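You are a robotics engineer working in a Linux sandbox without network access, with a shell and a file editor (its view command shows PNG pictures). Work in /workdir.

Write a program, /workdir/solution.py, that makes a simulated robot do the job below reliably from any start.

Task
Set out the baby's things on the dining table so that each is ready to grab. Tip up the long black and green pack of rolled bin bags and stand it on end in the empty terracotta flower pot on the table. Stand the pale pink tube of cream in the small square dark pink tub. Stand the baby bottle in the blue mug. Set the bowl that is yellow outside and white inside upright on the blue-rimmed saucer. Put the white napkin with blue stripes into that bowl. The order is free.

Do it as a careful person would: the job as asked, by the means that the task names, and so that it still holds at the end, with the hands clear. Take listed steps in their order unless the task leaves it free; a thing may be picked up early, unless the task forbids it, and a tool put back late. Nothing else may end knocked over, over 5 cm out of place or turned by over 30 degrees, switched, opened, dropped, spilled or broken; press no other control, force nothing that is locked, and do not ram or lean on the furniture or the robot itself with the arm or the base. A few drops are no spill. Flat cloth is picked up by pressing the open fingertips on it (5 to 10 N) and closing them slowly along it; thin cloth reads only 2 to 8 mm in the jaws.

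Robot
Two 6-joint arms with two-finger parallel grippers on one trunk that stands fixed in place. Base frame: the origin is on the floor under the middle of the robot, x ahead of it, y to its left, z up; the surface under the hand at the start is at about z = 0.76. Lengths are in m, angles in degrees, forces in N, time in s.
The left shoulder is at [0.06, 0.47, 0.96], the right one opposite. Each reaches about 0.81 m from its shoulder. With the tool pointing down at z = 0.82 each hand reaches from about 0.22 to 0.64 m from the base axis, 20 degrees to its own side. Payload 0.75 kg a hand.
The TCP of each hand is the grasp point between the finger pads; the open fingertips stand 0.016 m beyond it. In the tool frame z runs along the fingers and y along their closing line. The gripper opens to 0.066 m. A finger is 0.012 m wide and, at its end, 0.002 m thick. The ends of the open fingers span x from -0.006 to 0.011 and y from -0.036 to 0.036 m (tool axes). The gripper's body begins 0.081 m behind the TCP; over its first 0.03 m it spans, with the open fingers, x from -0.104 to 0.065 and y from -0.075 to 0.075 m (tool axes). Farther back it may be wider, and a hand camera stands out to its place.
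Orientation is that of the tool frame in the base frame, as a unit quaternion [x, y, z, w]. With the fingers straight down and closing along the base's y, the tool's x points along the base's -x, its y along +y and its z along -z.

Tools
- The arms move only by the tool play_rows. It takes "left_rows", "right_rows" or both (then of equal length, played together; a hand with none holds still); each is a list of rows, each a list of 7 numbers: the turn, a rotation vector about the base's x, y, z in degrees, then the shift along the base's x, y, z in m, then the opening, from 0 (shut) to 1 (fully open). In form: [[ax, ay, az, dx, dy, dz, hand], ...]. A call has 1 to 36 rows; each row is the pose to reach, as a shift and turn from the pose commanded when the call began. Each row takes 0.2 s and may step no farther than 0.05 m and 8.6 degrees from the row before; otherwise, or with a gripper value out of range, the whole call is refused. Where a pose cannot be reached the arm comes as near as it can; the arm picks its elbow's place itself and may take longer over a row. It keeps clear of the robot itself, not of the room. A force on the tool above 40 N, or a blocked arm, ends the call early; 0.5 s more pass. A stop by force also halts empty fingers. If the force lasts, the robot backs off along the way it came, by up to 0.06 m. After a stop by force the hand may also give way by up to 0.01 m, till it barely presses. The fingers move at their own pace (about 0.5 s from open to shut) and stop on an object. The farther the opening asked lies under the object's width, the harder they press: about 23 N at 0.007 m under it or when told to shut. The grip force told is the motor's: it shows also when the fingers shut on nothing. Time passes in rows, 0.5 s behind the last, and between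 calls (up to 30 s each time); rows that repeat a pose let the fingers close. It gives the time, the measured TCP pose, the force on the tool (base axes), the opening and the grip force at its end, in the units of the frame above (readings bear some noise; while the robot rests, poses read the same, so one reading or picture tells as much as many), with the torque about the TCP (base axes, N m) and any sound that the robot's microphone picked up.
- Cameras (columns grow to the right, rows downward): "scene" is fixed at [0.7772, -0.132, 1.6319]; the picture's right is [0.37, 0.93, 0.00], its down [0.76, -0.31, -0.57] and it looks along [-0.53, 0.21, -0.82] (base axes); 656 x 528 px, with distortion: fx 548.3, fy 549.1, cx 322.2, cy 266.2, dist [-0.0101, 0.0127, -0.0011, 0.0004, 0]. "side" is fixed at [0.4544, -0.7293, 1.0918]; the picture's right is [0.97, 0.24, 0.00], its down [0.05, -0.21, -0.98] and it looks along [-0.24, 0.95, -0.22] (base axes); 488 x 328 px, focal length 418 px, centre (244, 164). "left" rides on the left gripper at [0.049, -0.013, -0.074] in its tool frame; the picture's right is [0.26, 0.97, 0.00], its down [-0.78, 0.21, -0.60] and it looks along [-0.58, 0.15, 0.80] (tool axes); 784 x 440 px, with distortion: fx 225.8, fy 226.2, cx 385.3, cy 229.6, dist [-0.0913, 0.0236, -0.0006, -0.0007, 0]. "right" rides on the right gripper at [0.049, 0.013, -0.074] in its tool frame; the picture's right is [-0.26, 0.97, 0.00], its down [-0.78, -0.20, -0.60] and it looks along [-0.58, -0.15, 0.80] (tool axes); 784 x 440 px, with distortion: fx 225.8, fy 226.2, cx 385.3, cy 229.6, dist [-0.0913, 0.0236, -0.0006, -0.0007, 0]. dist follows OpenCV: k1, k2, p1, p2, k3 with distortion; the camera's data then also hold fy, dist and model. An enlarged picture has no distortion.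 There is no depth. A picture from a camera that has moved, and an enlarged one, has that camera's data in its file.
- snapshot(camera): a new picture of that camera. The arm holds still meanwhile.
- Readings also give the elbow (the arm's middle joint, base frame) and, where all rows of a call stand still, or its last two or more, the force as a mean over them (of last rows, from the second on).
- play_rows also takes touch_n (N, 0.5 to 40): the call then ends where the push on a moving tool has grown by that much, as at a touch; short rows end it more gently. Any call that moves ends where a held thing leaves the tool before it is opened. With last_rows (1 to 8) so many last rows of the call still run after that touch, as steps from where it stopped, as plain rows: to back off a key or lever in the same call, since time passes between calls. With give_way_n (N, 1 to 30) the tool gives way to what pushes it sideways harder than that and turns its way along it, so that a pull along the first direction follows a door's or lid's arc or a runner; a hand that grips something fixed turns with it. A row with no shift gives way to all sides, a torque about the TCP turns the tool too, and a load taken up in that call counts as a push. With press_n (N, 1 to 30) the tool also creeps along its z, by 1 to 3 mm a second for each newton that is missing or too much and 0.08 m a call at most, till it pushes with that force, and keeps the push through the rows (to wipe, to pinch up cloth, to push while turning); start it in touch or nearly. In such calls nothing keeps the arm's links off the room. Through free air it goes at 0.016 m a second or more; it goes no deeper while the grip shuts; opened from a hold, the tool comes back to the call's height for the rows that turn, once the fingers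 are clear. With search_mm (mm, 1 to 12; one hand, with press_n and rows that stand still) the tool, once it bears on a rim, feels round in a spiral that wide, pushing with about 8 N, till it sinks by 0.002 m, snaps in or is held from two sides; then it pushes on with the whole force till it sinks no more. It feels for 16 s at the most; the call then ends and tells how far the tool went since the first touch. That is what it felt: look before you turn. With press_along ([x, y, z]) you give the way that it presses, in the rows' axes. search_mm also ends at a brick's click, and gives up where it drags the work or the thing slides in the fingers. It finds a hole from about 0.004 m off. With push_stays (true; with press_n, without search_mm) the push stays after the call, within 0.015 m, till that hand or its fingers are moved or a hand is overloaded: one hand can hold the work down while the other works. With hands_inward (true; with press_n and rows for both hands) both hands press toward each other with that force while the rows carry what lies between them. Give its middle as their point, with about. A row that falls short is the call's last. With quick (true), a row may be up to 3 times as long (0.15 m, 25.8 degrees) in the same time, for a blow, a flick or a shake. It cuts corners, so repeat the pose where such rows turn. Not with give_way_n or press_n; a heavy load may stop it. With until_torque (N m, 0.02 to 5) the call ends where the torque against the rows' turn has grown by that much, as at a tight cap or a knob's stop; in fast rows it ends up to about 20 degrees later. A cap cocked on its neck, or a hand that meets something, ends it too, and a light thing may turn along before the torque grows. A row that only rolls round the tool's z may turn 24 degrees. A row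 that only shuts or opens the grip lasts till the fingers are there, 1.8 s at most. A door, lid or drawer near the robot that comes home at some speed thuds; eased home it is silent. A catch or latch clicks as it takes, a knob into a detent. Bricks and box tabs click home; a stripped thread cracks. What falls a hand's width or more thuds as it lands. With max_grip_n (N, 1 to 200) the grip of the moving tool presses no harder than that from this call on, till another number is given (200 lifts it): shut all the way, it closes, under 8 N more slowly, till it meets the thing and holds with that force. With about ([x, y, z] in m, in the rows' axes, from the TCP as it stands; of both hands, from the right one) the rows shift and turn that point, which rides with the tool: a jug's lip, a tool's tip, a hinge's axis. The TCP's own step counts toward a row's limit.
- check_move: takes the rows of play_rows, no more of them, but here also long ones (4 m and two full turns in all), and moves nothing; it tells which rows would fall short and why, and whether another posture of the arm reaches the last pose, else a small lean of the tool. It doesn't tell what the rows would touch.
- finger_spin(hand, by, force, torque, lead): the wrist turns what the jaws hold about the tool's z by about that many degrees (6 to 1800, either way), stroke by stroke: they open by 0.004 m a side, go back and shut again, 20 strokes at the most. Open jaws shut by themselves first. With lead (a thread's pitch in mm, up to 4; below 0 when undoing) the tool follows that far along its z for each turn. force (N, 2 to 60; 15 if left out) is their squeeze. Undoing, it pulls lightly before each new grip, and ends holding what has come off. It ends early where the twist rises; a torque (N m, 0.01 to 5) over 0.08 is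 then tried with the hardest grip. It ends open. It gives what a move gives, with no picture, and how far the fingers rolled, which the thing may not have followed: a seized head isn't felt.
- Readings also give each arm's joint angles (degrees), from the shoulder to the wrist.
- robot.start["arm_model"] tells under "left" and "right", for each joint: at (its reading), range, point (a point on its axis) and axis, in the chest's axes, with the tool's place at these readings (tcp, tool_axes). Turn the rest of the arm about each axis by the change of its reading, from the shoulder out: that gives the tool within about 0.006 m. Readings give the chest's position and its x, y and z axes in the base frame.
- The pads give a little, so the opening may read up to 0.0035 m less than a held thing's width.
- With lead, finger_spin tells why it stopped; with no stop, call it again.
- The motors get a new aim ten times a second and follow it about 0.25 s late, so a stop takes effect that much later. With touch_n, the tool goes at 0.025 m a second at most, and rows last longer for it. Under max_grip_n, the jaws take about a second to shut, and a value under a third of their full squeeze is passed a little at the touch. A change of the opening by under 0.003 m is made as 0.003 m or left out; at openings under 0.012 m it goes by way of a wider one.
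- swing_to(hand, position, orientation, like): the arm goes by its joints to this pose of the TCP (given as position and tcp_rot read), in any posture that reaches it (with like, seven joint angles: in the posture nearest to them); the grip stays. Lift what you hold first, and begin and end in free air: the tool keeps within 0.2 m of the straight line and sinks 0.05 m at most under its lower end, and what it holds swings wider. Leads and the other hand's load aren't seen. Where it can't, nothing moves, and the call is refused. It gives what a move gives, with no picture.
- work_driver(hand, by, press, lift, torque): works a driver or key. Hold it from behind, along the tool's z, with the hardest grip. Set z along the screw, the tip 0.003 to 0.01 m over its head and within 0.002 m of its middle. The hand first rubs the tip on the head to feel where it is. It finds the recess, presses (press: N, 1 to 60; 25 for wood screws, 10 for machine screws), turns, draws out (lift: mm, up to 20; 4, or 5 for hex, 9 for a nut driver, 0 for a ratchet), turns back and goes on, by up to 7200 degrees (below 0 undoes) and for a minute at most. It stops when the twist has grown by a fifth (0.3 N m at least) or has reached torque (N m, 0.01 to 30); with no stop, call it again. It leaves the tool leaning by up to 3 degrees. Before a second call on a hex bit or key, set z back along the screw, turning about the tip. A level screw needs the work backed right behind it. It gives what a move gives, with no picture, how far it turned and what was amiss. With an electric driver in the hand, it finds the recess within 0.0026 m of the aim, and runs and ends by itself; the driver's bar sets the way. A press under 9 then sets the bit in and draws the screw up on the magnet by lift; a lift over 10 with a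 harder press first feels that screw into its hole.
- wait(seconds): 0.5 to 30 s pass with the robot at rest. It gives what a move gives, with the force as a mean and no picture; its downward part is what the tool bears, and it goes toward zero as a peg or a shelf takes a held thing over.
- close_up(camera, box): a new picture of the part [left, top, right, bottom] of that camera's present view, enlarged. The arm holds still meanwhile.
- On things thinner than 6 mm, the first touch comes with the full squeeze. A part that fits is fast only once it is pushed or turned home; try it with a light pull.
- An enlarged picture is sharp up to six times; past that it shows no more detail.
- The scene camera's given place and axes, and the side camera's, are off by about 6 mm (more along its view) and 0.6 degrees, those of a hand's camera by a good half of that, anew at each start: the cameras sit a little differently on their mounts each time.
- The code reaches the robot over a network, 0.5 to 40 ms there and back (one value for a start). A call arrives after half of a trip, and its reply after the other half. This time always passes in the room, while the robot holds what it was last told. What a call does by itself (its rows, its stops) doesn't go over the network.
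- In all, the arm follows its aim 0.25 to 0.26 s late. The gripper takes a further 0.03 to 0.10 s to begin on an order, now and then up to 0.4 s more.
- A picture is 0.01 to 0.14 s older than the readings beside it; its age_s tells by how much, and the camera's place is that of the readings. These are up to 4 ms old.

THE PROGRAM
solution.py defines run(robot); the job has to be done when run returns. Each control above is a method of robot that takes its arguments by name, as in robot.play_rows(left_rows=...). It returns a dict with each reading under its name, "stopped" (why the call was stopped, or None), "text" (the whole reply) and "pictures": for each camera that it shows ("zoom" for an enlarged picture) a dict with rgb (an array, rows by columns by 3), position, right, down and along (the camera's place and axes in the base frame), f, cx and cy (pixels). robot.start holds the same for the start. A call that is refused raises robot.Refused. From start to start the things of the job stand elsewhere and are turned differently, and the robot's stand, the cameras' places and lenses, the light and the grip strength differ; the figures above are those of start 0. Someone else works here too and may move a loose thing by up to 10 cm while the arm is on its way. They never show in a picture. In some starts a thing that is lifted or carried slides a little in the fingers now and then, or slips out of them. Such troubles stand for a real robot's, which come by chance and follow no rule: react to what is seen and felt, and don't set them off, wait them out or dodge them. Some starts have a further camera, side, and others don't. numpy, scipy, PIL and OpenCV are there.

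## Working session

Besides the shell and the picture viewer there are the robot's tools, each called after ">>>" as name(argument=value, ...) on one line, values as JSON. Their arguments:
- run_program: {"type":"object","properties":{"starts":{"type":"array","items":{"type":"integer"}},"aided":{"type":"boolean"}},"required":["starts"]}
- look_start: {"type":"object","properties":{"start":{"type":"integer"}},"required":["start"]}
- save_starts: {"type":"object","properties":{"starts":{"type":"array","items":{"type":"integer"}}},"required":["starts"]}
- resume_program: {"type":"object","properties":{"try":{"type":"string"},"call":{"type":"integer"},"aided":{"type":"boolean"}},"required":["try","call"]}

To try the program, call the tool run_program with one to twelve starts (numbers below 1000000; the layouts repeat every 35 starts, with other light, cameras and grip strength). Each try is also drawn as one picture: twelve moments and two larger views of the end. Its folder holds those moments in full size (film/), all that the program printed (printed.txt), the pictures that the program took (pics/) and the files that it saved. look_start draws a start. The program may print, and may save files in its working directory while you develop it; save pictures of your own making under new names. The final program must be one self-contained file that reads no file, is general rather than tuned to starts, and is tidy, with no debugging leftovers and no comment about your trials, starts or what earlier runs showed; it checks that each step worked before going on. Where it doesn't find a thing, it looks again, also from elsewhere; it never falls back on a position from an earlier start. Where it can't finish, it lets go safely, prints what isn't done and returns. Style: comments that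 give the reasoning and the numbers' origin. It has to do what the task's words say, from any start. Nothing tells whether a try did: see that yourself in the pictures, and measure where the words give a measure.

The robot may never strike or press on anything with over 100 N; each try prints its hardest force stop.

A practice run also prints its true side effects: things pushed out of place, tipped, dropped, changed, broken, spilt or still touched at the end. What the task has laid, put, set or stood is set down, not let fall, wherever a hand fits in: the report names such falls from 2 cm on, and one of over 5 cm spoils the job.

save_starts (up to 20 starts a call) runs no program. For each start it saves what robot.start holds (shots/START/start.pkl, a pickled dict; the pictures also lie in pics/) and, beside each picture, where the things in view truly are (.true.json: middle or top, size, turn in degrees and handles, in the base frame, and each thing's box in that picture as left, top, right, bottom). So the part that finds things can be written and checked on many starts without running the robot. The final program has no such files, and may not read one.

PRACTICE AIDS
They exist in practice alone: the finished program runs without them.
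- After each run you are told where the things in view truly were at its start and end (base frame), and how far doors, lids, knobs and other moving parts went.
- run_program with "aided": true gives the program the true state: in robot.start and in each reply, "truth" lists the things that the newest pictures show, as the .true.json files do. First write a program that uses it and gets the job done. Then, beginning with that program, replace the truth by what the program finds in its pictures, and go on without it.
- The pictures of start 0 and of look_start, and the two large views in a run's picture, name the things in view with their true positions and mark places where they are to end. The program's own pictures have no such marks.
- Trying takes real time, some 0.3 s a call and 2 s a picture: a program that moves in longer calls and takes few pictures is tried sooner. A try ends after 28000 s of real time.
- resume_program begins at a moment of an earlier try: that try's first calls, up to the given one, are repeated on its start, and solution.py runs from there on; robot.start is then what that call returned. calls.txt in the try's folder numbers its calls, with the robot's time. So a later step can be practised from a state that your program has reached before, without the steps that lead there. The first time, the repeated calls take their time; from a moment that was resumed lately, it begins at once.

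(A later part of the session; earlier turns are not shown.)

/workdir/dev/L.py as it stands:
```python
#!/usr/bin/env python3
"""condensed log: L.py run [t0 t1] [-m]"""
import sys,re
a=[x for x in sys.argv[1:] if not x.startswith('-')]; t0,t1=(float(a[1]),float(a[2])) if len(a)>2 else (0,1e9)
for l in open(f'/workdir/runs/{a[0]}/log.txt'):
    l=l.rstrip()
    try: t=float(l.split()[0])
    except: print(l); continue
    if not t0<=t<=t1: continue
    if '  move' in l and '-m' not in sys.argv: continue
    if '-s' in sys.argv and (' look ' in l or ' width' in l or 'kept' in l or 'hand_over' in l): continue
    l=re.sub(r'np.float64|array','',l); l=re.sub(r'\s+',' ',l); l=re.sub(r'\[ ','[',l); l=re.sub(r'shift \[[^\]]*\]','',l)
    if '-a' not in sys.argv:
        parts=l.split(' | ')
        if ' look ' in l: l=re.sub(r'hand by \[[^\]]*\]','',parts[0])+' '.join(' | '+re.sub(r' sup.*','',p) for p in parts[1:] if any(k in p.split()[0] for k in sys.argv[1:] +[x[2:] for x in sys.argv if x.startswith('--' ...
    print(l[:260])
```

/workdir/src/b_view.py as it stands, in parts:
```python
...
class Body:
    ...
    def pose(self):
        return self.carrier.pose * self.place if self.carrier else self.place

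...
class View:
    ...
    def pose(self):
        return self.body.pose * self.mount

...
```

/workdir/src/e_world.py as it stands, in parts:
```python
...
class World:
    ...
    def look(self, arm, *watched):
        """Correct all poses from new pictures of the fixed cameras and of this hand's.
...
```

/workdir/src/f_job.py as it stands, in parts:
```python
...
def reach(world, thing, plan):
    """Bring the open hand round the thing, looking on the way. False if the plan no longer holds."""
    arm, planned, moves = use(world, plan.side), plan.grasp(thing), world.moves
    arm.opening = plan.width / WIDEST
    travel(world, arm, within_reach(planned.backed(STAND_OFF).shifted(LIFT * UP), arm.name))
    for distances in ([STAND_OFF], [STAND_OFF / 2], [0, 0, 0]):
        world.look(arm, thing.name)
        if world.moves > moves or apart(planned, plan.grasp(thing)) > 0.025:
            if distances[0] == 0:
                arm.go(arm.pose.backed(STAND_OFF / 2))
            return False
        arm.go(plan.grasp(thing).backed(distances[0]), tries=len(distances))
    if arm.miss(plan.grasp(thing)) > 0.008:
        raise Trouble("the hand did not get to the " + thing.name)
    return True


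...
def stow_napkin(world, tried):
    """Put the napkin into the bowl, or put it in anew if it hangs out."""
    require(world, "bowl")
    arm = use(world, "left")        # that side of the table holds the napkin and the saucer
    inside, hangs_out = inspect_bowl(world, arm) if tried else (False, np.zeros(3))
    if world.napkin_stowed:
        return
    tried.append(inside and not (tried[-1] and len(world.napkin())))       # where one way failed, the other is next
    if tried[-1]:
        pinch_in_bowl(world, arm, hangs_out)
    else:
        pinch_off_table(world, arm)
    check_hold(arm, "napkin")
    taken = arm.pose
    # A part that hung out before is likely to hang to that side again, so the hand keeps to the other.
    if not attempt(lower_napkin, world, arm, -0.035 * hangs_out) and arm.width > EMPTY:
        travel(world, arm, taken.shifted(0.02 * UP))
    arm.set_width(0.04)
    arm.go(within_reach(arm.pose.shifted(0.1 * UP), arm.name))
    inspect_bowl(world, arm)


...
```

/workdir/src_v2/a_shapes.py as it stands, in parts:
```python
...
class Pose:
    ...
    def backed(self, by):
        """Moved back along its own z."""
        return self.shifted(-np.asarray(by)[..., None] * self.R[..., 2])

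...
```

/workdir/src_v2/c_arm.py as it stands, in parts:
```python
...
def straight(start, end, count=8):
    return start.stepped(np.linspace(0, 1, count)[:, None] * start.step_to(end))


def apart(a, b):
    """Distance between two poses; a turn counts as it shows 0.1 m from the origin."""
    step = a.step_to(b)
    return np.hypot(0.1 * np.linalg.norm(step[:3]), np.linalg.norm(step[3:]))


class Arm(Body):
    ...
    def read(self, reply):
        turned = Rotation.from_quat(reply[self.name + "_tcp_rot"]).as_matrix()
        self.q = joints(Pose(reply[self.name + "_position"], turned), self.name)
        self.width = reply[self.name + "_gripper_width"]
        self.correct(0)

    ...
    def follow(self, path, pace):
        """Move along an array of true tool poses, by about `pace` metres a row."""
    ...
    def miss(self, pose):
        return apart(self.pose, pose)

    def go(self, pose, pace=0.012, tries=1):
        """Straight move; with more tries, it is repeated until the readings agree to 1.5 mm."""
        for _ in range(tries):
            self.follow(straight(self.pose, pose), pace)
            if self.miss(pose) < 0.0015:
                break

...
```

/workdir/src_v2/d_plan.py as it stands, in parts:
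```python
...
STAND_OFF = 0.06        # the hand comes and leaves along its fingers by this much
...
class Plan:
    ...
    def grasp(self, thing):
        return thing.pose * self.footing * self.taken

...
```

>>> run_program(starts=[36,37,58,49,62], aided=true)

```text
start 36: the program ran to its end; ended at 353 s after 244 calls; force stops 0; side effects: none; picture: runs/016_start36/film.png
truly, at the start (base frame, m): roll of bin bags middle [0.229, 0.16, 0.786], turned -90.0 degrees; flower pot top [0.341, 0.191, 0.767], turned -94.0 degrees; hand cream tube middle [0.23, 0.024, 0.815], turned 100.0 degrees; pink caddy top [0.342, 0.036, 0.764], turned -15.0 degrees; baby bottle middle [0.272, -0.13, 0.842], turned 141.0 degrees; tea mug top [0.37, -0.1, 0.765], turned -90.0 degrees; breakfast bowl middle [0.527, 0.008, 0.793], turned 138.0 degrees; saucer middle [0.261, 0.387, 0.769], turned -5.0 degrees; napkin middle [0.431, 0.421, 0.762], its own corners [[0.347, 0.47, 0.76], [0.347, 0.47, 0.761], [0.346, 0.469, 0.761], [0.347, 0.47, 0.761]], 28% lying open; tea mug middle [0.37, -0.114, 0.805], turned -90.0 degrees; sponge caddy middle [0.342, 0.036, 0.792], turned -15.0 degrees; flower pot middle [0.341, 0.191, 0.814], turned -94.0 degrees; tissue middle [0.375, 0.545, 0.837], its own corners [[0.286, 0.588, 0.828], [0.296, 0.481, 0.837], [0.465, 0.503, 0.828], [0.455, 0.608, 0.836]], 84% lying open; charm magnet middle [0.42, 0.694, 1.017], turned 0.0 degrees; tissue box middle [0.375, 0.545, 0.794], turned -90.0 degrees; charm magnet middle [0.34, 0.694, 1.023], turned 0.0 degrees
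truly, at the end (base frame, m): roll of bin bags middle [0.354, 0.177, 0.857], turned -73.0 degrees; flower pot top [0.341, 0.191, 0.767], turned -94.0 degrees; hand cream tube middle [0.341, 0.035, 0.819], turned 106.0 degrees; baby bottle middle [0.37, -0.101, 0.854], turned 120.0 degrees; tea mug top [0.371, -0.1, 0.765], turned -90.0 degrees; breakfast bowl middle [0.261, 0.387, 0.8], turned 44.0 degrees; saucer middle [0.261, 0.387, 0.769], turned -5.0 degrees; napkin middle [0.272, 0.398, 0.795], its own corners [[0.315, 0.372, 0.816], [0.315, 0.405, 0.823], [0.299, 0.424, 0.799], [0.292, 0.429, 0.802]], 9% lying open; flower pot middle [0.341, 0.191, 0.814], turned -94.0 degrees; charm magnet middle [0.22, 0.694, 1.023], turned 0.0 degrees; tissue middle [0.375, 0.545, 0.837], its own corners [[0.286, 0.588, 0.828], [0.296, 0.481, 0.837], [0.465, 0.503, 0.828], [0.455, 0.608, 0.836]], 84% lying open; charm magnet middle [0.275, 0.694, 1.042], turned 0.0 degrees; tea mug middle [0.371, -0.114, 0.805], turned -90.0 degrees; tissue box middle [0.375, 0.545, 0.794], turned -90.0 degrees; charm magnet middle [0.34, 0.694, 1.023], turned 0.0 degrees; sponge caddy middle [0.342, 0.036, 0.792], turned -15.0 degrees
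All five things are set out.

start 37: the program ran to its end; ended at 375 s after 250 calls; force stops 0; side effects: none; picture: runs/016_start37/film.png
truly, at the start (base frame, m): roll of bin bags middle [0.229, 0.16, 0.786], turned -90.0 degrees; flower pot top [0.371, 0.17, 0.767], turned 72.0 degrees; hand cream tube middle [0.282, -0.05, 0.815], turned 119.0 degrees; pink caddy top [0.34, 0.04, 0.764], turned 96.0 degrees; baby bottle middle [0.24, -0.163, 0.842], turned -86.0 degrees; tea mug top [0.472, -0.078, 0.765], turned -133.0 degrees; breakfast bowl middle [0.551, 0.143, 0.793], turned -58.0 degrees; saucer middle [0.27, 0.35, 0.769], turned -90.0 degrees; napkin middle [0.431, 0.421, 0.762], its own corners [[0.347, 0.47, 0.76], [0.347, 0.47, 0.761], [0.346, 0.469, 0.761], [0.347, 0.47, 0.761]], 28% lying open; sponge caddy middle [0.34, 0.04, 0.792], turned 96.0 degrees; tea mug middle [0.462, -0.088, 0.805], turned -133.0 degrees; flower pot middle [0.371, 0.17, 0.814], turned 72.0 degrees; tissue middle [0.375, 0.545, 0.837], its own corners [[0.286, 0.588, 0.828], [0.296, 0.481, 0.837], [0.464, 0.503, 0.828], [0.454, 0.608, 0.836]], 84% lying open; tissue box middle [0.375, 0.545, 0.794], turned -90.0 degrees; charm magnet middle [0.34, 0.694, 1.023], turned 0.0 degrees; charm magnet middle [0.275, 0.694, 1.042], turned 0.0 degrees
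truly, at the end (base frame, m): roll of bin bags middle [0.389, 0.185, 0.861], turned -129.0 degrees; hand cream tube middle [0.343, 0.039, 0.819], turned 127.0 degrees; pink caddy top [0.34, 0.04, 0.764], turned 96.0 degrees; baby bottle middle [0.471, -0.079, 0.854], turned -106.0 degrees; tea mug top [0.472, -0.078, 0.765], turned -133.0 degrees; breakfast bowl middle [0.27, 0.35, 0.8], turned -124.0 degrees; saucer middle [0.27, 0.35, 0.769], turned -90.0 degrees; napkin middle [0.271, 0.354, 0.79], its own corners [[0.316, 0.377, 0.804], [0.305, 0.339, 0.788], [0.302, 0.381, 0.83], [0.305, 0.378, 0.828]], 11% lying open; flower pot middle [0.371, 0.17, 0.814], turned 72.0 degrees; tissue middle [0.375, 0.545, 0.837], its own corners [[0.286, 0.588, 0.828], [0.296, 0.481, 0.837], [0.464, 0.503, 0.828], [0.454, 0.608, 0.836]], 84% lying open; charm magnet middle [0.22, 0.694, 1.023], turned 0.0 degrees; charm magnet middle [0.275, 0.694, 1.042], turned 0.0 degrees; tissue box middle [0.375, 0.545, 0.794], turned -90.0 degrees; charm magnet middle [0.34, 0.694, 1.023], turned 0.0 degrees; sponge caddy middle [0.34, 0.04, 0.792], turned 96.0 degrees; tea towel middle [0.238, 0.756, 1.124], its own corners [[0.139, 0.693, 1.121], [0.146, 0.693, 1.123], [0.144, 0.695, 1.123], [0.143, 0.706, 1.126]], 27% lying open
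Trouble: the hand did not get to the tube
All five things are set out.

start 58: the program ran to its end; ended at 286 s after 199 calls; force stops 0; side effects: none; picture: runs/016_start58/film.png
truly, at the start (base frame, m): roll of bin bags middle [0.296, 0.076, 0.786], turned 81.0 degrees; flower pot top [0.41, 0.104, 0.767], turned -92.0 degrees; hand cream tube middle [0.309, -0.064, 0.815], turned 164.0 degrees; pink caddy top [0.429, -0.056, 0.764], turned 70.0 degrees; baby bottle middle [0.283, -0.158, 0.842], turned 99.0 degrees; tea mug top [0.382, -0.182, 0.765], turned -29.0 degrees; breakfast bowl middle [0.593, 0.14, 0.793], turned -110.0 degrees; saucer middle [0.306, 0.285, 0.769], turned -83.0 degrees; napkin middle [0.481, 0.371, 0.762], its own corners [[0.397, 0.42, 0.76], [0.397, 0.42, 0.761], [0.396, 0.419, 0.761], [0.397, 0.42, 0.761]], 28% lying open; flower pot middle [0.41, 0.104, 0.814], turned -92.0 degrees; tea mug middle [0.395, -0.189, 0.805], turned -29.0 degrees; sponge caddy middle [0.429, -0.056, 0.792], turned 70.0 degrees; tissue middle [0.425, 0.495, 0.837], its own corners [[0.336, 0.538, 0.828], [0.346, 0.431, 0.837], [0.514, 0.453, 0.828], [0.505, 0.558, 0.836]], 84% lying open; tissue box middle [0.425, 0.495, 0.794], turned -90.0 degrees; charm magnet middle [0.325, 0.644, 1.042], turned 0.0 degrees; charm magnet middle [0.39, 0.644, 1.023], turned 0.0 degrees
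truly, at the end (base frame, m): roll of bin bags middle [0.408, 0.124, 0.857], turned -74.0 degrees; flower pot top [0.41, 0.104, 0.767], turned -92.0 degrees; hand cream tube middle [0.429, -0.056, 0.819], turned 120.0 degrees; baby bottle middle [0.38, -0.182, 0.854], turned 70.0 degrees; tea mug top [0.381, -0.183, 0.765], turned -29.0 degrees; breakfast bowl middle [0.306, 0.284, 0.8], turned -156.0 degrees; saucer middle [0.306, 0.285, 0.769], turned -83.0 degrees; napkin middle [0.303, 0.29, 0.791], its own corners [[0.289, 0.311, 0.774], [0.284, 0.301, 0.778], [0.288, 0.338, 0.82], [0.288, 0.34, 0.827]], 12% lying open; charm magnet middle [0.27, 0.644, 1.023], turned 0.0 degrees; charm magnet middle [0.325, 0.644, 1.042], turned 0.0 degrees; tea mug middle [0.394, -0.19, 0.805], turned -29.0 degrees; tissue middle [0.425, 0.495, 0.837], its own corners [[0.336, 0.538, 0.828], [0.346, 0.431, 0.837], [0.514, 0.453, 0.828], [0.505, 0.558, 0.836]], 84% lying open; charm magnet middle [0.39, 0.644, 1.023], turned 0.0 degrees; flower pot middle [0.41, 0.104, 0.814], turned -92.0 degrees; tissue box middle [0.425, 0.495, 0.794], turned -90.0 degrees; tea towel middle [0.288, 0.706, 1.124], its own corners [[0.189, 0.643, 1.121], [0.196, 0.643, 1.123], [0.194, 0.645, 1.123], [0.193, 0.656, 1.126]], 27% lying open
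All five things are set out.

start 49: the program ran to its end; ended at 256 s after 199 calls; force stops 0; side effects: none; picture: runs/016_start49/film.png
truly, at the start (base frame, m): roll of bin bags middle [0.233, 0.123, 0.786], turned -101.0 degrees; flower pot top [0.452, 0.233, 0.767], turned 23.0 degrees; hand cream tube middle [0.266, -0.035, 0.815], turned -92.0 degrees; pink caddy top [0.365, 0.008, 0.764], turned 74.0 degrees; baby bottle middle [0.285, -0.142, 0.842], turned 101.0 degrees; tea mug top [0.399, -0.143, 0.765], turned 105.0 degrees; breakfast bowl middle [0.527, 0.052, 0.793], turned -109.0 degrees; saucer middle [0.27, 0.35, 0.769], turned -90.0 degrees; napkin middle [0.431, 0.421, 0.762], its own corners [[0.347, 0.47, 0.76], [0.347, 0.47, 0.761], [0.346, 0.469, 0.761], [0.347, 0.47, 0.761]], 28% lying open; sponge caddy middle [0.365, 0.008, 0.792], turned 74.0 degrees; tea mug middle [0.395, -0.129, 0.805], turned 105.0 degrees; flower pot middle [0.452, 0.233, 0.814], turned 23.0 degrees; tissue middle [0.375, 0.545, 0.837], its own corners [[0.286, 0.588, 0.828], [0.296, 0.481, 0.837], [0.465, 0.503, 0.828], [0.455, 0.608, 0.836]], 84% lying open; tissue box middle [0.375, 0.545, 0.794], turned -90.0 degrees; pompom toy middle [0.584, 0.441, 0.79]
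truly, at the end (base frame, m): roll of bin bags middle [0.469, 0.249, 0.861], turned -135.0 degrees; flower pot top [0.452, 0.233, 0.767], turned 23.0 degrees; hand cream tube middle [0.363, 0.008, 0.819], turned -75.0 degrees; pink caddy top [0.365, 0.008, 0.764], turned 74.0 degrees; baby bottle middle [0.401, -0.143, 0.854], turned 86.0 degrees; tea mug top [0.399, -0.143, 0.765], turned 106.0 degrees; breakfast bowl middle [0.268, 0.35, 0.8], turned -15.0 degrees; saucer middle [0.27, 0.35, 0.769], turned -90.0 degrees; napkin middle [0.27, 0.355, 0.794], its own corners [[0.278, 0.386, 0.784], [0.263, 0.389, 0.787], [0.314, 0.373, 0.814], [0.301, 0.396, 0.823]], 12% lying open; charm magnet middle [0.22, 0.694, 1.023], turned 0.0 degrees; tissue middle [0.375, 0.545, 0.837], its own corners [[0.286, 0.588, 0.828], [0.296, 0.481, 0.837], [0.465, 0.503, 0.828], [0.455, 0.608, 0.836]], 84% lying open; charm magnet middle [0.275, 0.694, 1.042], turned 0.0 degrees; flower pot middle [0.452, 0.233, 0.814], turned 23.0 degrees; tea mug middle [0.395, -0.129, 0.805], turned 106.0 degrees; tissue box middle [0.375, 0.545, 0.794], turned -90.0 degrees; charm magnet middle [0.34, 0.694, 1.023], turned 0.0 degrees
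All five things are set out.

start 62: the program ran to its end; ended at 406 s after 266 calls; force stops 0; side effects: none; picture: runs/016_start62/film.png
truly, at the start (base frame, m): roll of bin bags middle [0.218, 0.122, 0.786], turned -90.0 degrees; flower pot top [0.372, 0.096, 0.767], turned 104.0 degrees; hand cream tube middle [0.246, -0.065, 0.815], turned 93.0 degrees; pink caddy top [0.34, -0.03, 0.764], turned -90.0 degrees; baby bottle middle [0.247, -0.143, 0.842], turned -172.0 degrees; tea mug top [0.375, -0.135, 0.765], turned -172.0 degrees; breakfast bowl middle [0.551, 0.041, 0.793], turned -59.0 degrees; saucer middle [0.27, 0.3, 0.769], turned -90.0 degrees; napkin middle [0.431, 0.371, 0.762], its own corners [[0.347, 0.42, 0.76], [0.347, 0.42, 0.761], [0.346, 0.419, 0.761], [0.347, 0.42, 0.761]], 28% lying open; sponge caddy middle [0.34, -0.03, 0.792], turned -90.0 degrees; tea mug middle [0.361, -0.137, 0.805], turned -172.0 degrees; flower pot middle [0.372, 0.096, 0.814], turned 104.0 degrees; tissue middle [0.375, 0.495, 0.837], its own corners [[0.286, 0.538, 0.828], [0.296, 0.431, 0.837], [0.464, 0.453, 0.828], [0.454, 0.558, 0.836]], 84% lying open; tissue box middle [0.375, 0.495, 0.794], turned -90.0 degrees; charm magnet middle [0.34, 0.644, 1.023], turned 0.0 degrees; charm magnet middle [0.275, 0.644, 1.042], turned 0.0 degrees
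truly, at the end (base frame, m): roll of bin bags middle [0.362, 0.078, 0.856], turned 41.0 degrees; flower pot top [0.372, 0.097, 0.767], turned 102.0 degrees; hand cream tube middle [0.34, -0.03, 0.819], turned 101.0 degrees; pink caddy top [0.34, -0.03, 0.764], turned -90.0 degrees; baby bottle middle [0.375, -0.137, 0.854], turned 161.0 degrees; tea mug top [0.375, -0.135, 0.765], turned -172.0 degrees; breakfast bowl middle [0.268, 0.304, 0.8], turned -131.0 degrees; saucer middle [0.27, 0.3, 0.769], turned -90.0 degrees; napkin middle [0.264, 0.309, 0.788], its own corners [[0.271, 0.339, 0.782], [0.272, 0.337, 0.781], [0.229, 0.34, 0.842], [0.282, 0.295, 0.807]], 10% lying open; charm magnet middle [0.22, 0.644, 1.023], turned 0.0 degrees; charm magnet middle [0.275, 0.644, 1.042], turned 0.0 degrees; tissue middle [0.375, 0.495, 0.837], its own corners [[0.286, 0.538, 0.828], [0.296, 0.431, 0.837], [0.464, 0.453, 0.828], [0.454, 0.558, 0.836]], 84% lying open; charm magnet middle [0.34, 0.644, 1.023], turned 0.0 degrees; tea mug middle [0.361, -0.137, 0.805], turned -172.0 degrees; tissue box middle [0.375, 0.495, 0.794], turned -90.0 degrees; flower pot middle [0.372, 0.097, 0.814], turned 102.0 degrees
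All five things are set out.
```

```bash
cd /workdir; for r in 016_start37 016_start62 016_start36; do echo == $r; dev/L.py $r -s | cut -c1-200; done
```

```text
== 016_start37
 8.7 #7 survey pot 0.89 tub 0.81 tissue box 0.62 mug 0.61 tube 0.78 bottle 0.68 saucer 0.67 bowl 0.72 pack 0.65
 8.7 #7 PLAN tube left cost 3.8 (([-0., -0., -100.]), ([0., 0., 92.]), ([0., 0., -100.]), (0.056))
 30.5 #23 PRINT Trouble: the hand did not get to the tube
 42.6 #34 PLAN bottle right cost 3.7 (([12.9, 22.4, -96.6]), ([0., 0., 124.]), ([12.9, 22.4, -96.6]), (0.066))
 83.0 #69 PLAN pack left cost 258.2 (([-17.3, -25.1, -95.2]), ([0., 0., 143.]), ([-69.6, -12.3, -70.7]), (0.066))
107.0 #75 seek pack 0.39 3.6s ->0.46 by [1. -2.3 -0.5] tilt 90
107.0 #75 PLAN pack left cost 143.2 (([-0. , -0.3, -100. ]), ([0., 0., 133.]), ([-70.7, 0. , -70.7]), (0.066))
156.0 #97 PLAN pack left cost 19.7 (([-7. , -50.5, -86. ]), ([0., 0., 143.]), ([-49.8, -4.4, -86.6]), (0.066))
220.9 #142 PLAN bowl left cost 2.4 (([-0.1, -27.5, -96.2]), ([0., 61., 56.]), ([0. , -27.6, -96.1]), (0.036))
266.3 #180 PLAN tube left cost 5.4 (([12.3, -22.9, -96.6]), ([0., 0., 92.]), ([-25.9, 0. , -96.6]), (0.056))
325.4 #224 press [430.3 415. 776.8] w 65.7 [-2.3, 0.1, 10.1]
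332.1 #225 press [433.1 414.9 776.6] w 2.0 [-1.4, -1.1, 13.0]
335.9 #227 press [434.6 414.9 777.4] w 65.7 [0.0, 0.2, 11.6]
344.4 #228 press [434. 414.8 776.6] w 2.3 [3.8, -2.5, 12.9]
369.5 #243 BOWL share 0.227 out 0.0 cm2 [0. 0. 0.] table 0 [[0.306, 0.325, 0.79], [0.298, 0.397, 0.809], [0.235, 0.393, 0.819], [0.226, 0.318, 0.814]]
373.7 #250 PRINT All five things are set out.
373.7 #250 END real 1272 s {'play_rows': (114, 1001), 'snapshotscene': (45, 57), 'snapshotside': (45, 27), 'snapshotleft': (36, 42), 'snapshotright': (10, 12)}
== 016_start62
 7.1 #6 survey pot 0.88 tub 0.74 tissue box 0.65 mug 0.66 tube 0.79 bottle 0.73 saucer 0.85 bowl 0.77 pack 0.61
 7.1 #6 PLAN tube right cost 5.0 (([-0., -0., -100.]), ([0., 0., 92.]), ([0., 0., -100.]), (0.056))
 51.4 #41 PLAN bottle right cost 3.1 (([-0., -0., -100.]), ([0., 0., 124.]), ([0., 0., -100.]), (0.066))
 95.2 #77 PLAN pack left cost 363.1 (([0. , -0.8, -100. ]), ([0., 0., 143.]), ([-70.7, 0. , -70.7]), (0.066))
139.7 #101 PLAN pack left cost 7.5 (([4.6, -13. , -99. ]), ([0., 0., 143.]), ([-70.7, 0. , -70.7]), (0.066))
171.4 #125 route cost 249.6
203.3 #151 seek pack 0.03 3.6s ->0.39 by [-20.4 -19.7 4.2] tilt 11
203.3 #151 PLAN bowl left cost 2.9 (([4.6, -26.8, -96.2]), ([-10.6, 60.1, 56. ]), ([4.8, -27.1, -96.1]), (0.036))
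262.0 #195 press [438.5 362.3 777.7] w 66.0 [-13.3, 3.4, 10.8]
268.7 #196 press [442.1 361. 777.7] w 1.7 [-6.1, 1.7, 13.3]
272.6 #198 press [444.2 360.6 778.5] w 65.3 [-2.9, 2.1, 12.9]
278.3 #199 press [443.1 360.2 777.4] w 1.7 [-3.3, -0.1, 13.9]
307.2 #213 BOWL share 0.398 out 15.5 cm2 [-14.7 2.6 0. ] table 0 [[0.316, 0.308, 0.799], [0.215, 0.352, 0.833], [0.174, 0.317, 0.812], [0.287, 0.251, 0.809]]
310.7 #217 BOWL share 0.390 out 15.1 cm2 [-14.3 2.4 0. ] table 0 [[0.316, 0.308, 0.799], [0.215, 0.352, 0.833], [0.174, 0.317, 0.812], [0.287, 0.251, 0.809]]
347.9 #235 BOWL share 0.166 out 26.1 cm2 [24.4 -1.1 0. ] table 0 [[0.366, 0.332, 0.8], [0.272, 0.349, 0.805], [0.224, 0.293, 0.791], [0.333, 0.248, 0.829]]
351.0 #239 BOWL share 0.164 out 26.1 cm2 [24.4 -1.3 0. ] table 0 [[0.366, 0.332, 0.8], [0.272, 0.349, 0.805], [0.224, 0.293, 0.791], [0.333, 0.248, 0.829]]
392.6 #258 BOWL share 0.204 out 0.0 cm2 [0. 0. 0.] table 0 [[0.304, 0.335, 0.795], [0.232, 0.35, 0.83], [0.231, 0.287, 0.788], [0.297, 0.27, 0.792]]
401.8 #263 seek pack 0.51 3.1s ->0.59 by [4.4 0.3 -2.2] tilt 19
401.8 #266 PRINT All five things are set out.
401.8 #266 END real 1681 s {'play_rows': (127, 1448), 'snapshotscene': (46, 55), 'snapshotside': (46, 30), 'snapshotleft': (31, 35), 'snapshotright': (16, 18)}
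== 016_start36
 8.3 #7 survey pot 0.83 tub 0.81 tissue box 0.68 mug 0.63 tube 0.69 bottle 0.70 saucer 0.82 bowl 0.82 pack 0.59
 8.3 #7 PLAN tube left cost 5.5 (([0., 0., -100.]), ([0., 0., 92.]), ([0., 0., -100.]), (0.056))
 51.6 #46 PLAN bottle right cost 3.1 (([-0., -0., -100.]), ([0., 0., 124.]), ([0., 0., -100.]), (0.066))
 96.8 #88 PLAN pack left cost 40.8 (([-26.5, 25.3, -93.1]), ([0., 0., 143.]), ([-68.3, 18.3, -70.7]), (0.066))
137.6 #113 PLAN pack left cost 28.5 (([-16.5, 38.9, -90.7]), ([0., 0., 143.]), ([-69.6, 12.3, -70.7]), (0.066))
162.1 #119 seek pack 0.45 2.3s ->0.65 by [0.6 -21.4 -0.3] tilt 90
162.1 #119 PLAN pack left cost 26.0 (([-17.6, 12.9, -97.6]), ([0., 0., 143.]), ([-69.6, 12.3, -70.7]), (0.066))
196.7 #139 seek pack 0.38 0.5s ->0.45 by [0.7 -1.2 -0.9] tilt 23
222.9 #161 PLAN bowl left cost 2.8 (([9.3, -25.6, -96.2]), ([-20.9, 57.3, 56. ]), ([9.4, -25.9, -96.1]), (0.036))
238.7 #170 seek pack 0.28 3.4s ->0.44 by [-2.3 4.8 -2.7] tilt 22
238.7 #170 PLAN bowl left cost 2.8 (([9.3, -25.5, -96.3]), ([-20.9, 57.3, 56. ]), ([9.4, -25.9, -96.1]), (0.036))
292.8 #217 press [441.4 410.1 777.5] w 66.0 [-7.7, 0.6, 11.0]
301.1 #218 press [445.9 410.2 777.3] w 1.6 [-5.5, -0.5, 14.2]
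305.8 #220 press [447.5 410.3 777.8] w 66.0 [-12.4, 1.7, 10.7]
312.3 #221 press [451.4 409.8 777.6] w 2.3 [-7.4, 1.2, 13.0]
338.7 #236 BOWL share 0.163 out 0.0 cm2 [0. 0. 0.] table 0 [[0.305, 0.422, 0.821], [0.228, 0.415, 0.79], [0.213, 0.383, 0.8], [0.308, 0.365, 0.802]]
348.8 #244 PRINT All five things are set out.
348.8 #244 END real 1204 s {'play_rows': (108, 942), 'snapshotscene': (45, 56), 'snapshotside': (45, 26), 'snapshotleft': (36, 38), 'snapshotright': (10, 12)}
```

View /workdir/runs/016_start37/film.png

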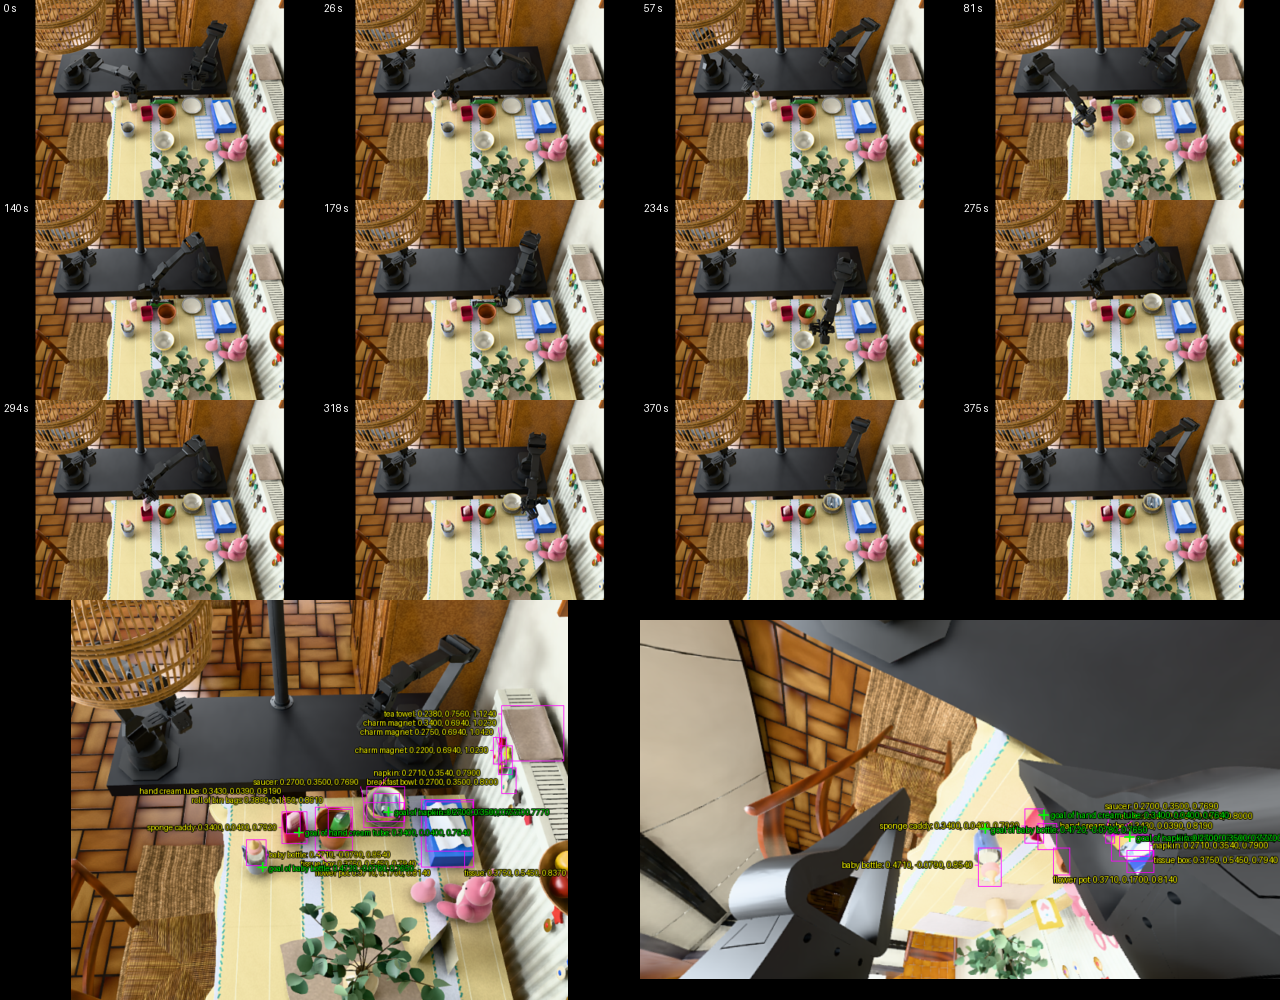

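```bash
cd /workdir && dev/L.py 016_start37 8 34 -m -a | cut -c1-230; echo; dev/L.py 016_start62 139 204 -m --pack | cut -c1-230
```

```text
 8.7 #3 move right to [170. -320. 1060.] tilt 0 len 357 top 1060 err [0.7 -0.3 -0.1] [0.4 -0.4 4.6] w 66.0
 8.7 #7 survey pot 0.89 tub 0.81 tissue box 0.62 mug 0.61 tube 0.78 bottle 0.68 saucer 0.67 bowl 0.72 pack 0.65
 8.7 #7 PLAN tube left cost 3.8 (([-0., -0., -100.]), ([0., 0., 92.]), ([0., 0., -100.]), (0.056))
 21.6 #9 move left to [275.1 -50.2 942. ] tilt 0 len 410 top 1064 err [0.1 0.3 0.1] [-0.2 -1.7 -2.3] w 56.1
 21.6 #12 look 1 left hand by [-0.5 -0.3 0.1] [7.6 1.2 1. ] 
 23.9 #13 move left to [276.8 -50.4 912. ] tilt 0 len 29 top 941 err [1. 0.4 -0.1] [-0.9 0.8 -11.2] w 56.1
 23.9 #16 look 2 left hand by [-0. -0.1 -0. ] [0.3 0.1 -0.4] 
 25.9 #17 move left to [277.3 -51.1 882. ] tilt 0 len 19 top 900 err [-0.2 -0.2 -0.1] [-0.3 0.4 1.8] w 56.1
 25.9 #20 look 3 left hand by [-0.1 -0. -0. ] [0. -0. -0.3] 
 28.3 #21 move left to [277.5 -51.2 852. ] tilt 0 len 31 top 883 err [-0.6 -0.1 0.2] [-0.5 2.6 6. ] w 56.1
 29.4 #22 move left to [277.5 -51.2 852. ] tilt 0 len 7 top 858 err [-0.2 -0.1 -0.1] [0.6 -3. 3.6] w 56.1
 30.5 #23 move left to [277.5 -51.2 852. ] tilt 0 len 5 top 856 err [0.6 0.2 -0.1] [-1.1 1.7 -7.9] w 56.1
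 30.5 #23 PRINT Trouble: the hand did not get to the tube
 32.0 #24 width 66 -> 65.7 force 0.1 hand moved [0.5 0.3 0. ]

139.7 #98 move left to [295.7 199.8 833.7] tilt 47 len 60 top 834 err [-0.2 0.4 -0.3] [-1.4 -0.4 -0.9] w 60.5
139.7 #101 look 18 left  [0.6 0.8 -0.2]  
139.7 #101 PLAN pack left cost 7.5 (([4.6, -13. , -99. ]), ([0., 0., 143.]), ([-70.7, 0. , -70.7]), (0.066))
152.7 #104 move left to [265.2 177.6 874.3] tilt 8 len 108 top 889 err [-0.1 0.3 -0.4] [-0. 0.8 -0. ] w 66.0
152.7 #107 look 19 left  [-1.2 -1.2 0.4]  
155.3 #108 move left to [266.5 178.9 844.3] tilt 8 len 31 top 875 err [-0.3 -0.2 -0.5] [0.7 0.2 3. ] w 66.0
155.3 #111 look 20 left  [0.3 0.3 -0.3]  
157.9 #112 move left to [267.2 174.9 814.6] tilt 8 len 33 top 847 err [-0.2 0.1 0.2] [-0.8 0.4 -0.6] w 66.0
157.9 #115 look 21 left  [-0.6 -0.4 -0.3]  
160.2 #116 move left to [267.6 170.6 784.9] tilt 8 len 29 top 814 err [-0.1 -0.5 -0.2] [0.8 -1. 2.3] w 66.0
161.4 #117 move left to [267.6 170.6 784.9] tilt 8 len 3 top 787 err [-0.2 -0. 0.3] [1.2 -1.1 -0.5] w 66.0
162.5 #118 move left to [267.6 170.6 784.9] tilt 8 len 2 top 785 err [0.5 0.6 0.1] [-2.2 2.7 -2.1] w 66.0
165.4 #119 width 0 -> 46.9 force 6.7 hand moved [-1.4 1.3 -0.4]
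169.2 #120 move left to [267.6 170.6 889.9] tilt 20 len 105 top 890 err [-0.5 -0.2 0.4] [3. -3.4 0.3] w 46.9
170.3 #121 move left to [267.6 170.6 889.9] tilt 20 len 5 top 890 err [0.7 0.2 -0. ] [-0.2 1.2 -2.2] w 46.9
171.4 #122 width 0 -> 46.6 force 31.6 hand moved [-0.7 0.2 -0. ]
171.4 #125 look 22 left  [0. -0.1 0.8]  | pack* err [6.1 -3.6 3.4] tilt 36/60 z 0.845 
171.4 #125 route cost 249.6
180.8 #127 move left to [405.8 121.8 1034.5] tilt 47 len 440 top 1102 err [1. 0.7 -0.1] [-0.3 -2.1 -13.3] w 46.6
180.8 #130 seek pack 0.51 0.5s kept
180.8 #130 look 23 left  [-0.1 -0.9 -0.4]  | pack* err [-1.1 -1. -1.7] tilt 8/88 z 0.968 
185.6 #131 move left to [400.1 126.4 1036. ] tilt 41 len 84 top 1067 err [0.3 -0.5 0.2] [1.9 1. 1.9] w 46.6
185.6 #134 seek pack 0.54 0.5s kept
185.6 #134 look 24 left  [-0.1 0.1 -0.3]  | pack* err [-2.2 -0.3 -1.9] tilt 8/83 z 0.986 
188.4 #135 move left to [401.1 126. 1027.5] tilt 41 len 10 top 1038 err [-0.1 0.2 0.1] [-2.1 -0.8 2.3] w 46.6
189.6 #136 move left to [401.1 126. 1027.5] tilt 41 len 3 top 1030 err [-0.2 0. -0.2] [0. 1. -2.7] w 46.6
189.6 #139 look 25 left  [0.2 0. -0.2]  | pack* err [-3.4 0.6 -2. ] tilt 10/82 z 0.973 
192.1 #140 move left to [401.5 125.8 1000.9] tilt 42 len 24 top 1025 err [-0.2 0.1 0.1] [-0.6 0.7 2.6] w 46.6
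193.3 #141 move left to [401.5 125.8 1000.9] tilt 42 len 3 top 1003 err [0.1 -0.3 -0.2] [-0.5 0.7 0.6] w 46.6
193.3 #144 look 26 left  [-0.2 0.2 0.3]  | pack* err [-2.5 0. -2.1] tilt 9/83 z 0.950 
197.5 #145 move left to [401.5 125.7 918.9] tilt 41 len 83 top 1002 err [-1. -0.3 -0.1] [-1.4 2.6 9.4] w 46.6
199.4 #146 move left to [401.5 125.7 911.9] tilt 41 len 17 top 928 err [-0.2 -0.3 -0.2] [0. -2. 2.] w 46.6
201.1 #147 width 66 -> 65.6 force 0.3 hand moved [0.4 -0.4 0. ]
203.3 #148 move left to [368.1 102.2 958.8] tilt 42 len 60 top 959 err [1.3 0.1 0.4] [1.2 2. -7. ] w 65.6
203.3 #151 seek pack 0.03 3.6s ->0.39 by [-20.4 -19.7 4.2] tilt 11
203.3 #151 look 27 left  [-0. 0.7 0.6]  | pack* err [-5.8 16.5 6. ] tilt 12/108 z 0.858 
203.3 #151 PLAN bowl left cost 2.9 (([4.6, -26.8, -96.2]), ([-10.6, 60.1, 56. ]), ([4.8, -27.1, -96.1]), (0.036))
```

```bash
cd /workdir && python3 - <<'E'
def sub(f,a,b):
    s=open(f).read(); assert s.count(a)==1,(f,a,s.count(a)); open(f,'w').write(s.replace(a,b))
sub('src/c_arm.py','''        """Straight move; with more tries, it is repeated until the readings agree to 1.5 mm."""
        for _ in range(tries):
            self.follow(straight(self.pose, pose), pace)
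            if self.miss(pose) < 0.0015:
                break''','''        """Straight move. The joints stick and slip by some millimetres, so with more tries it is
        repeated until it happens to end well: within 2 mm, and 1.5 mm more for each repeat."""
        for repeat in range(tries):
            self.follow(straight(self.pose, pose), pace)
            if self.miss(pose) < 0.002 + 0.0015 * repeat:
                break''')
sub('src/f_job.py','''    for distances in ([STAND_OFF], [STAND_OFF / 2], [0, 0, 0]):
        world.look(arm, thing.name)
        if world.moves > moves or apart(planned, plan.grasp(thing)) > 0.025:
            if distances[0] == 0:
                arm.go(arm.pose.backed(STAND_OFF / 2))
            return False
        arm.go(plan.grasp(thing).backed(distances[0]), tries=len(distances))
''','''    for distance in (STAND_OFF, STAND_OFF / 2, 0):
        world.look(arm, thing.name)
        if world.moves > moves or apart(planned, plan.grasp(thing)) > 0.025:
            if not distance:
                arm.go(arm.pose.backed(STAND_OFF / 2))
            return False
        arm.go(plan.grasp(thing).backed(distance), tries=1 if distance else 5)
''')
sub('src/f_job.py','-0.035 * hangs_out','-0.02 * hangs_out')
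E
./build.sh
```

```text
1639 solution.py
```

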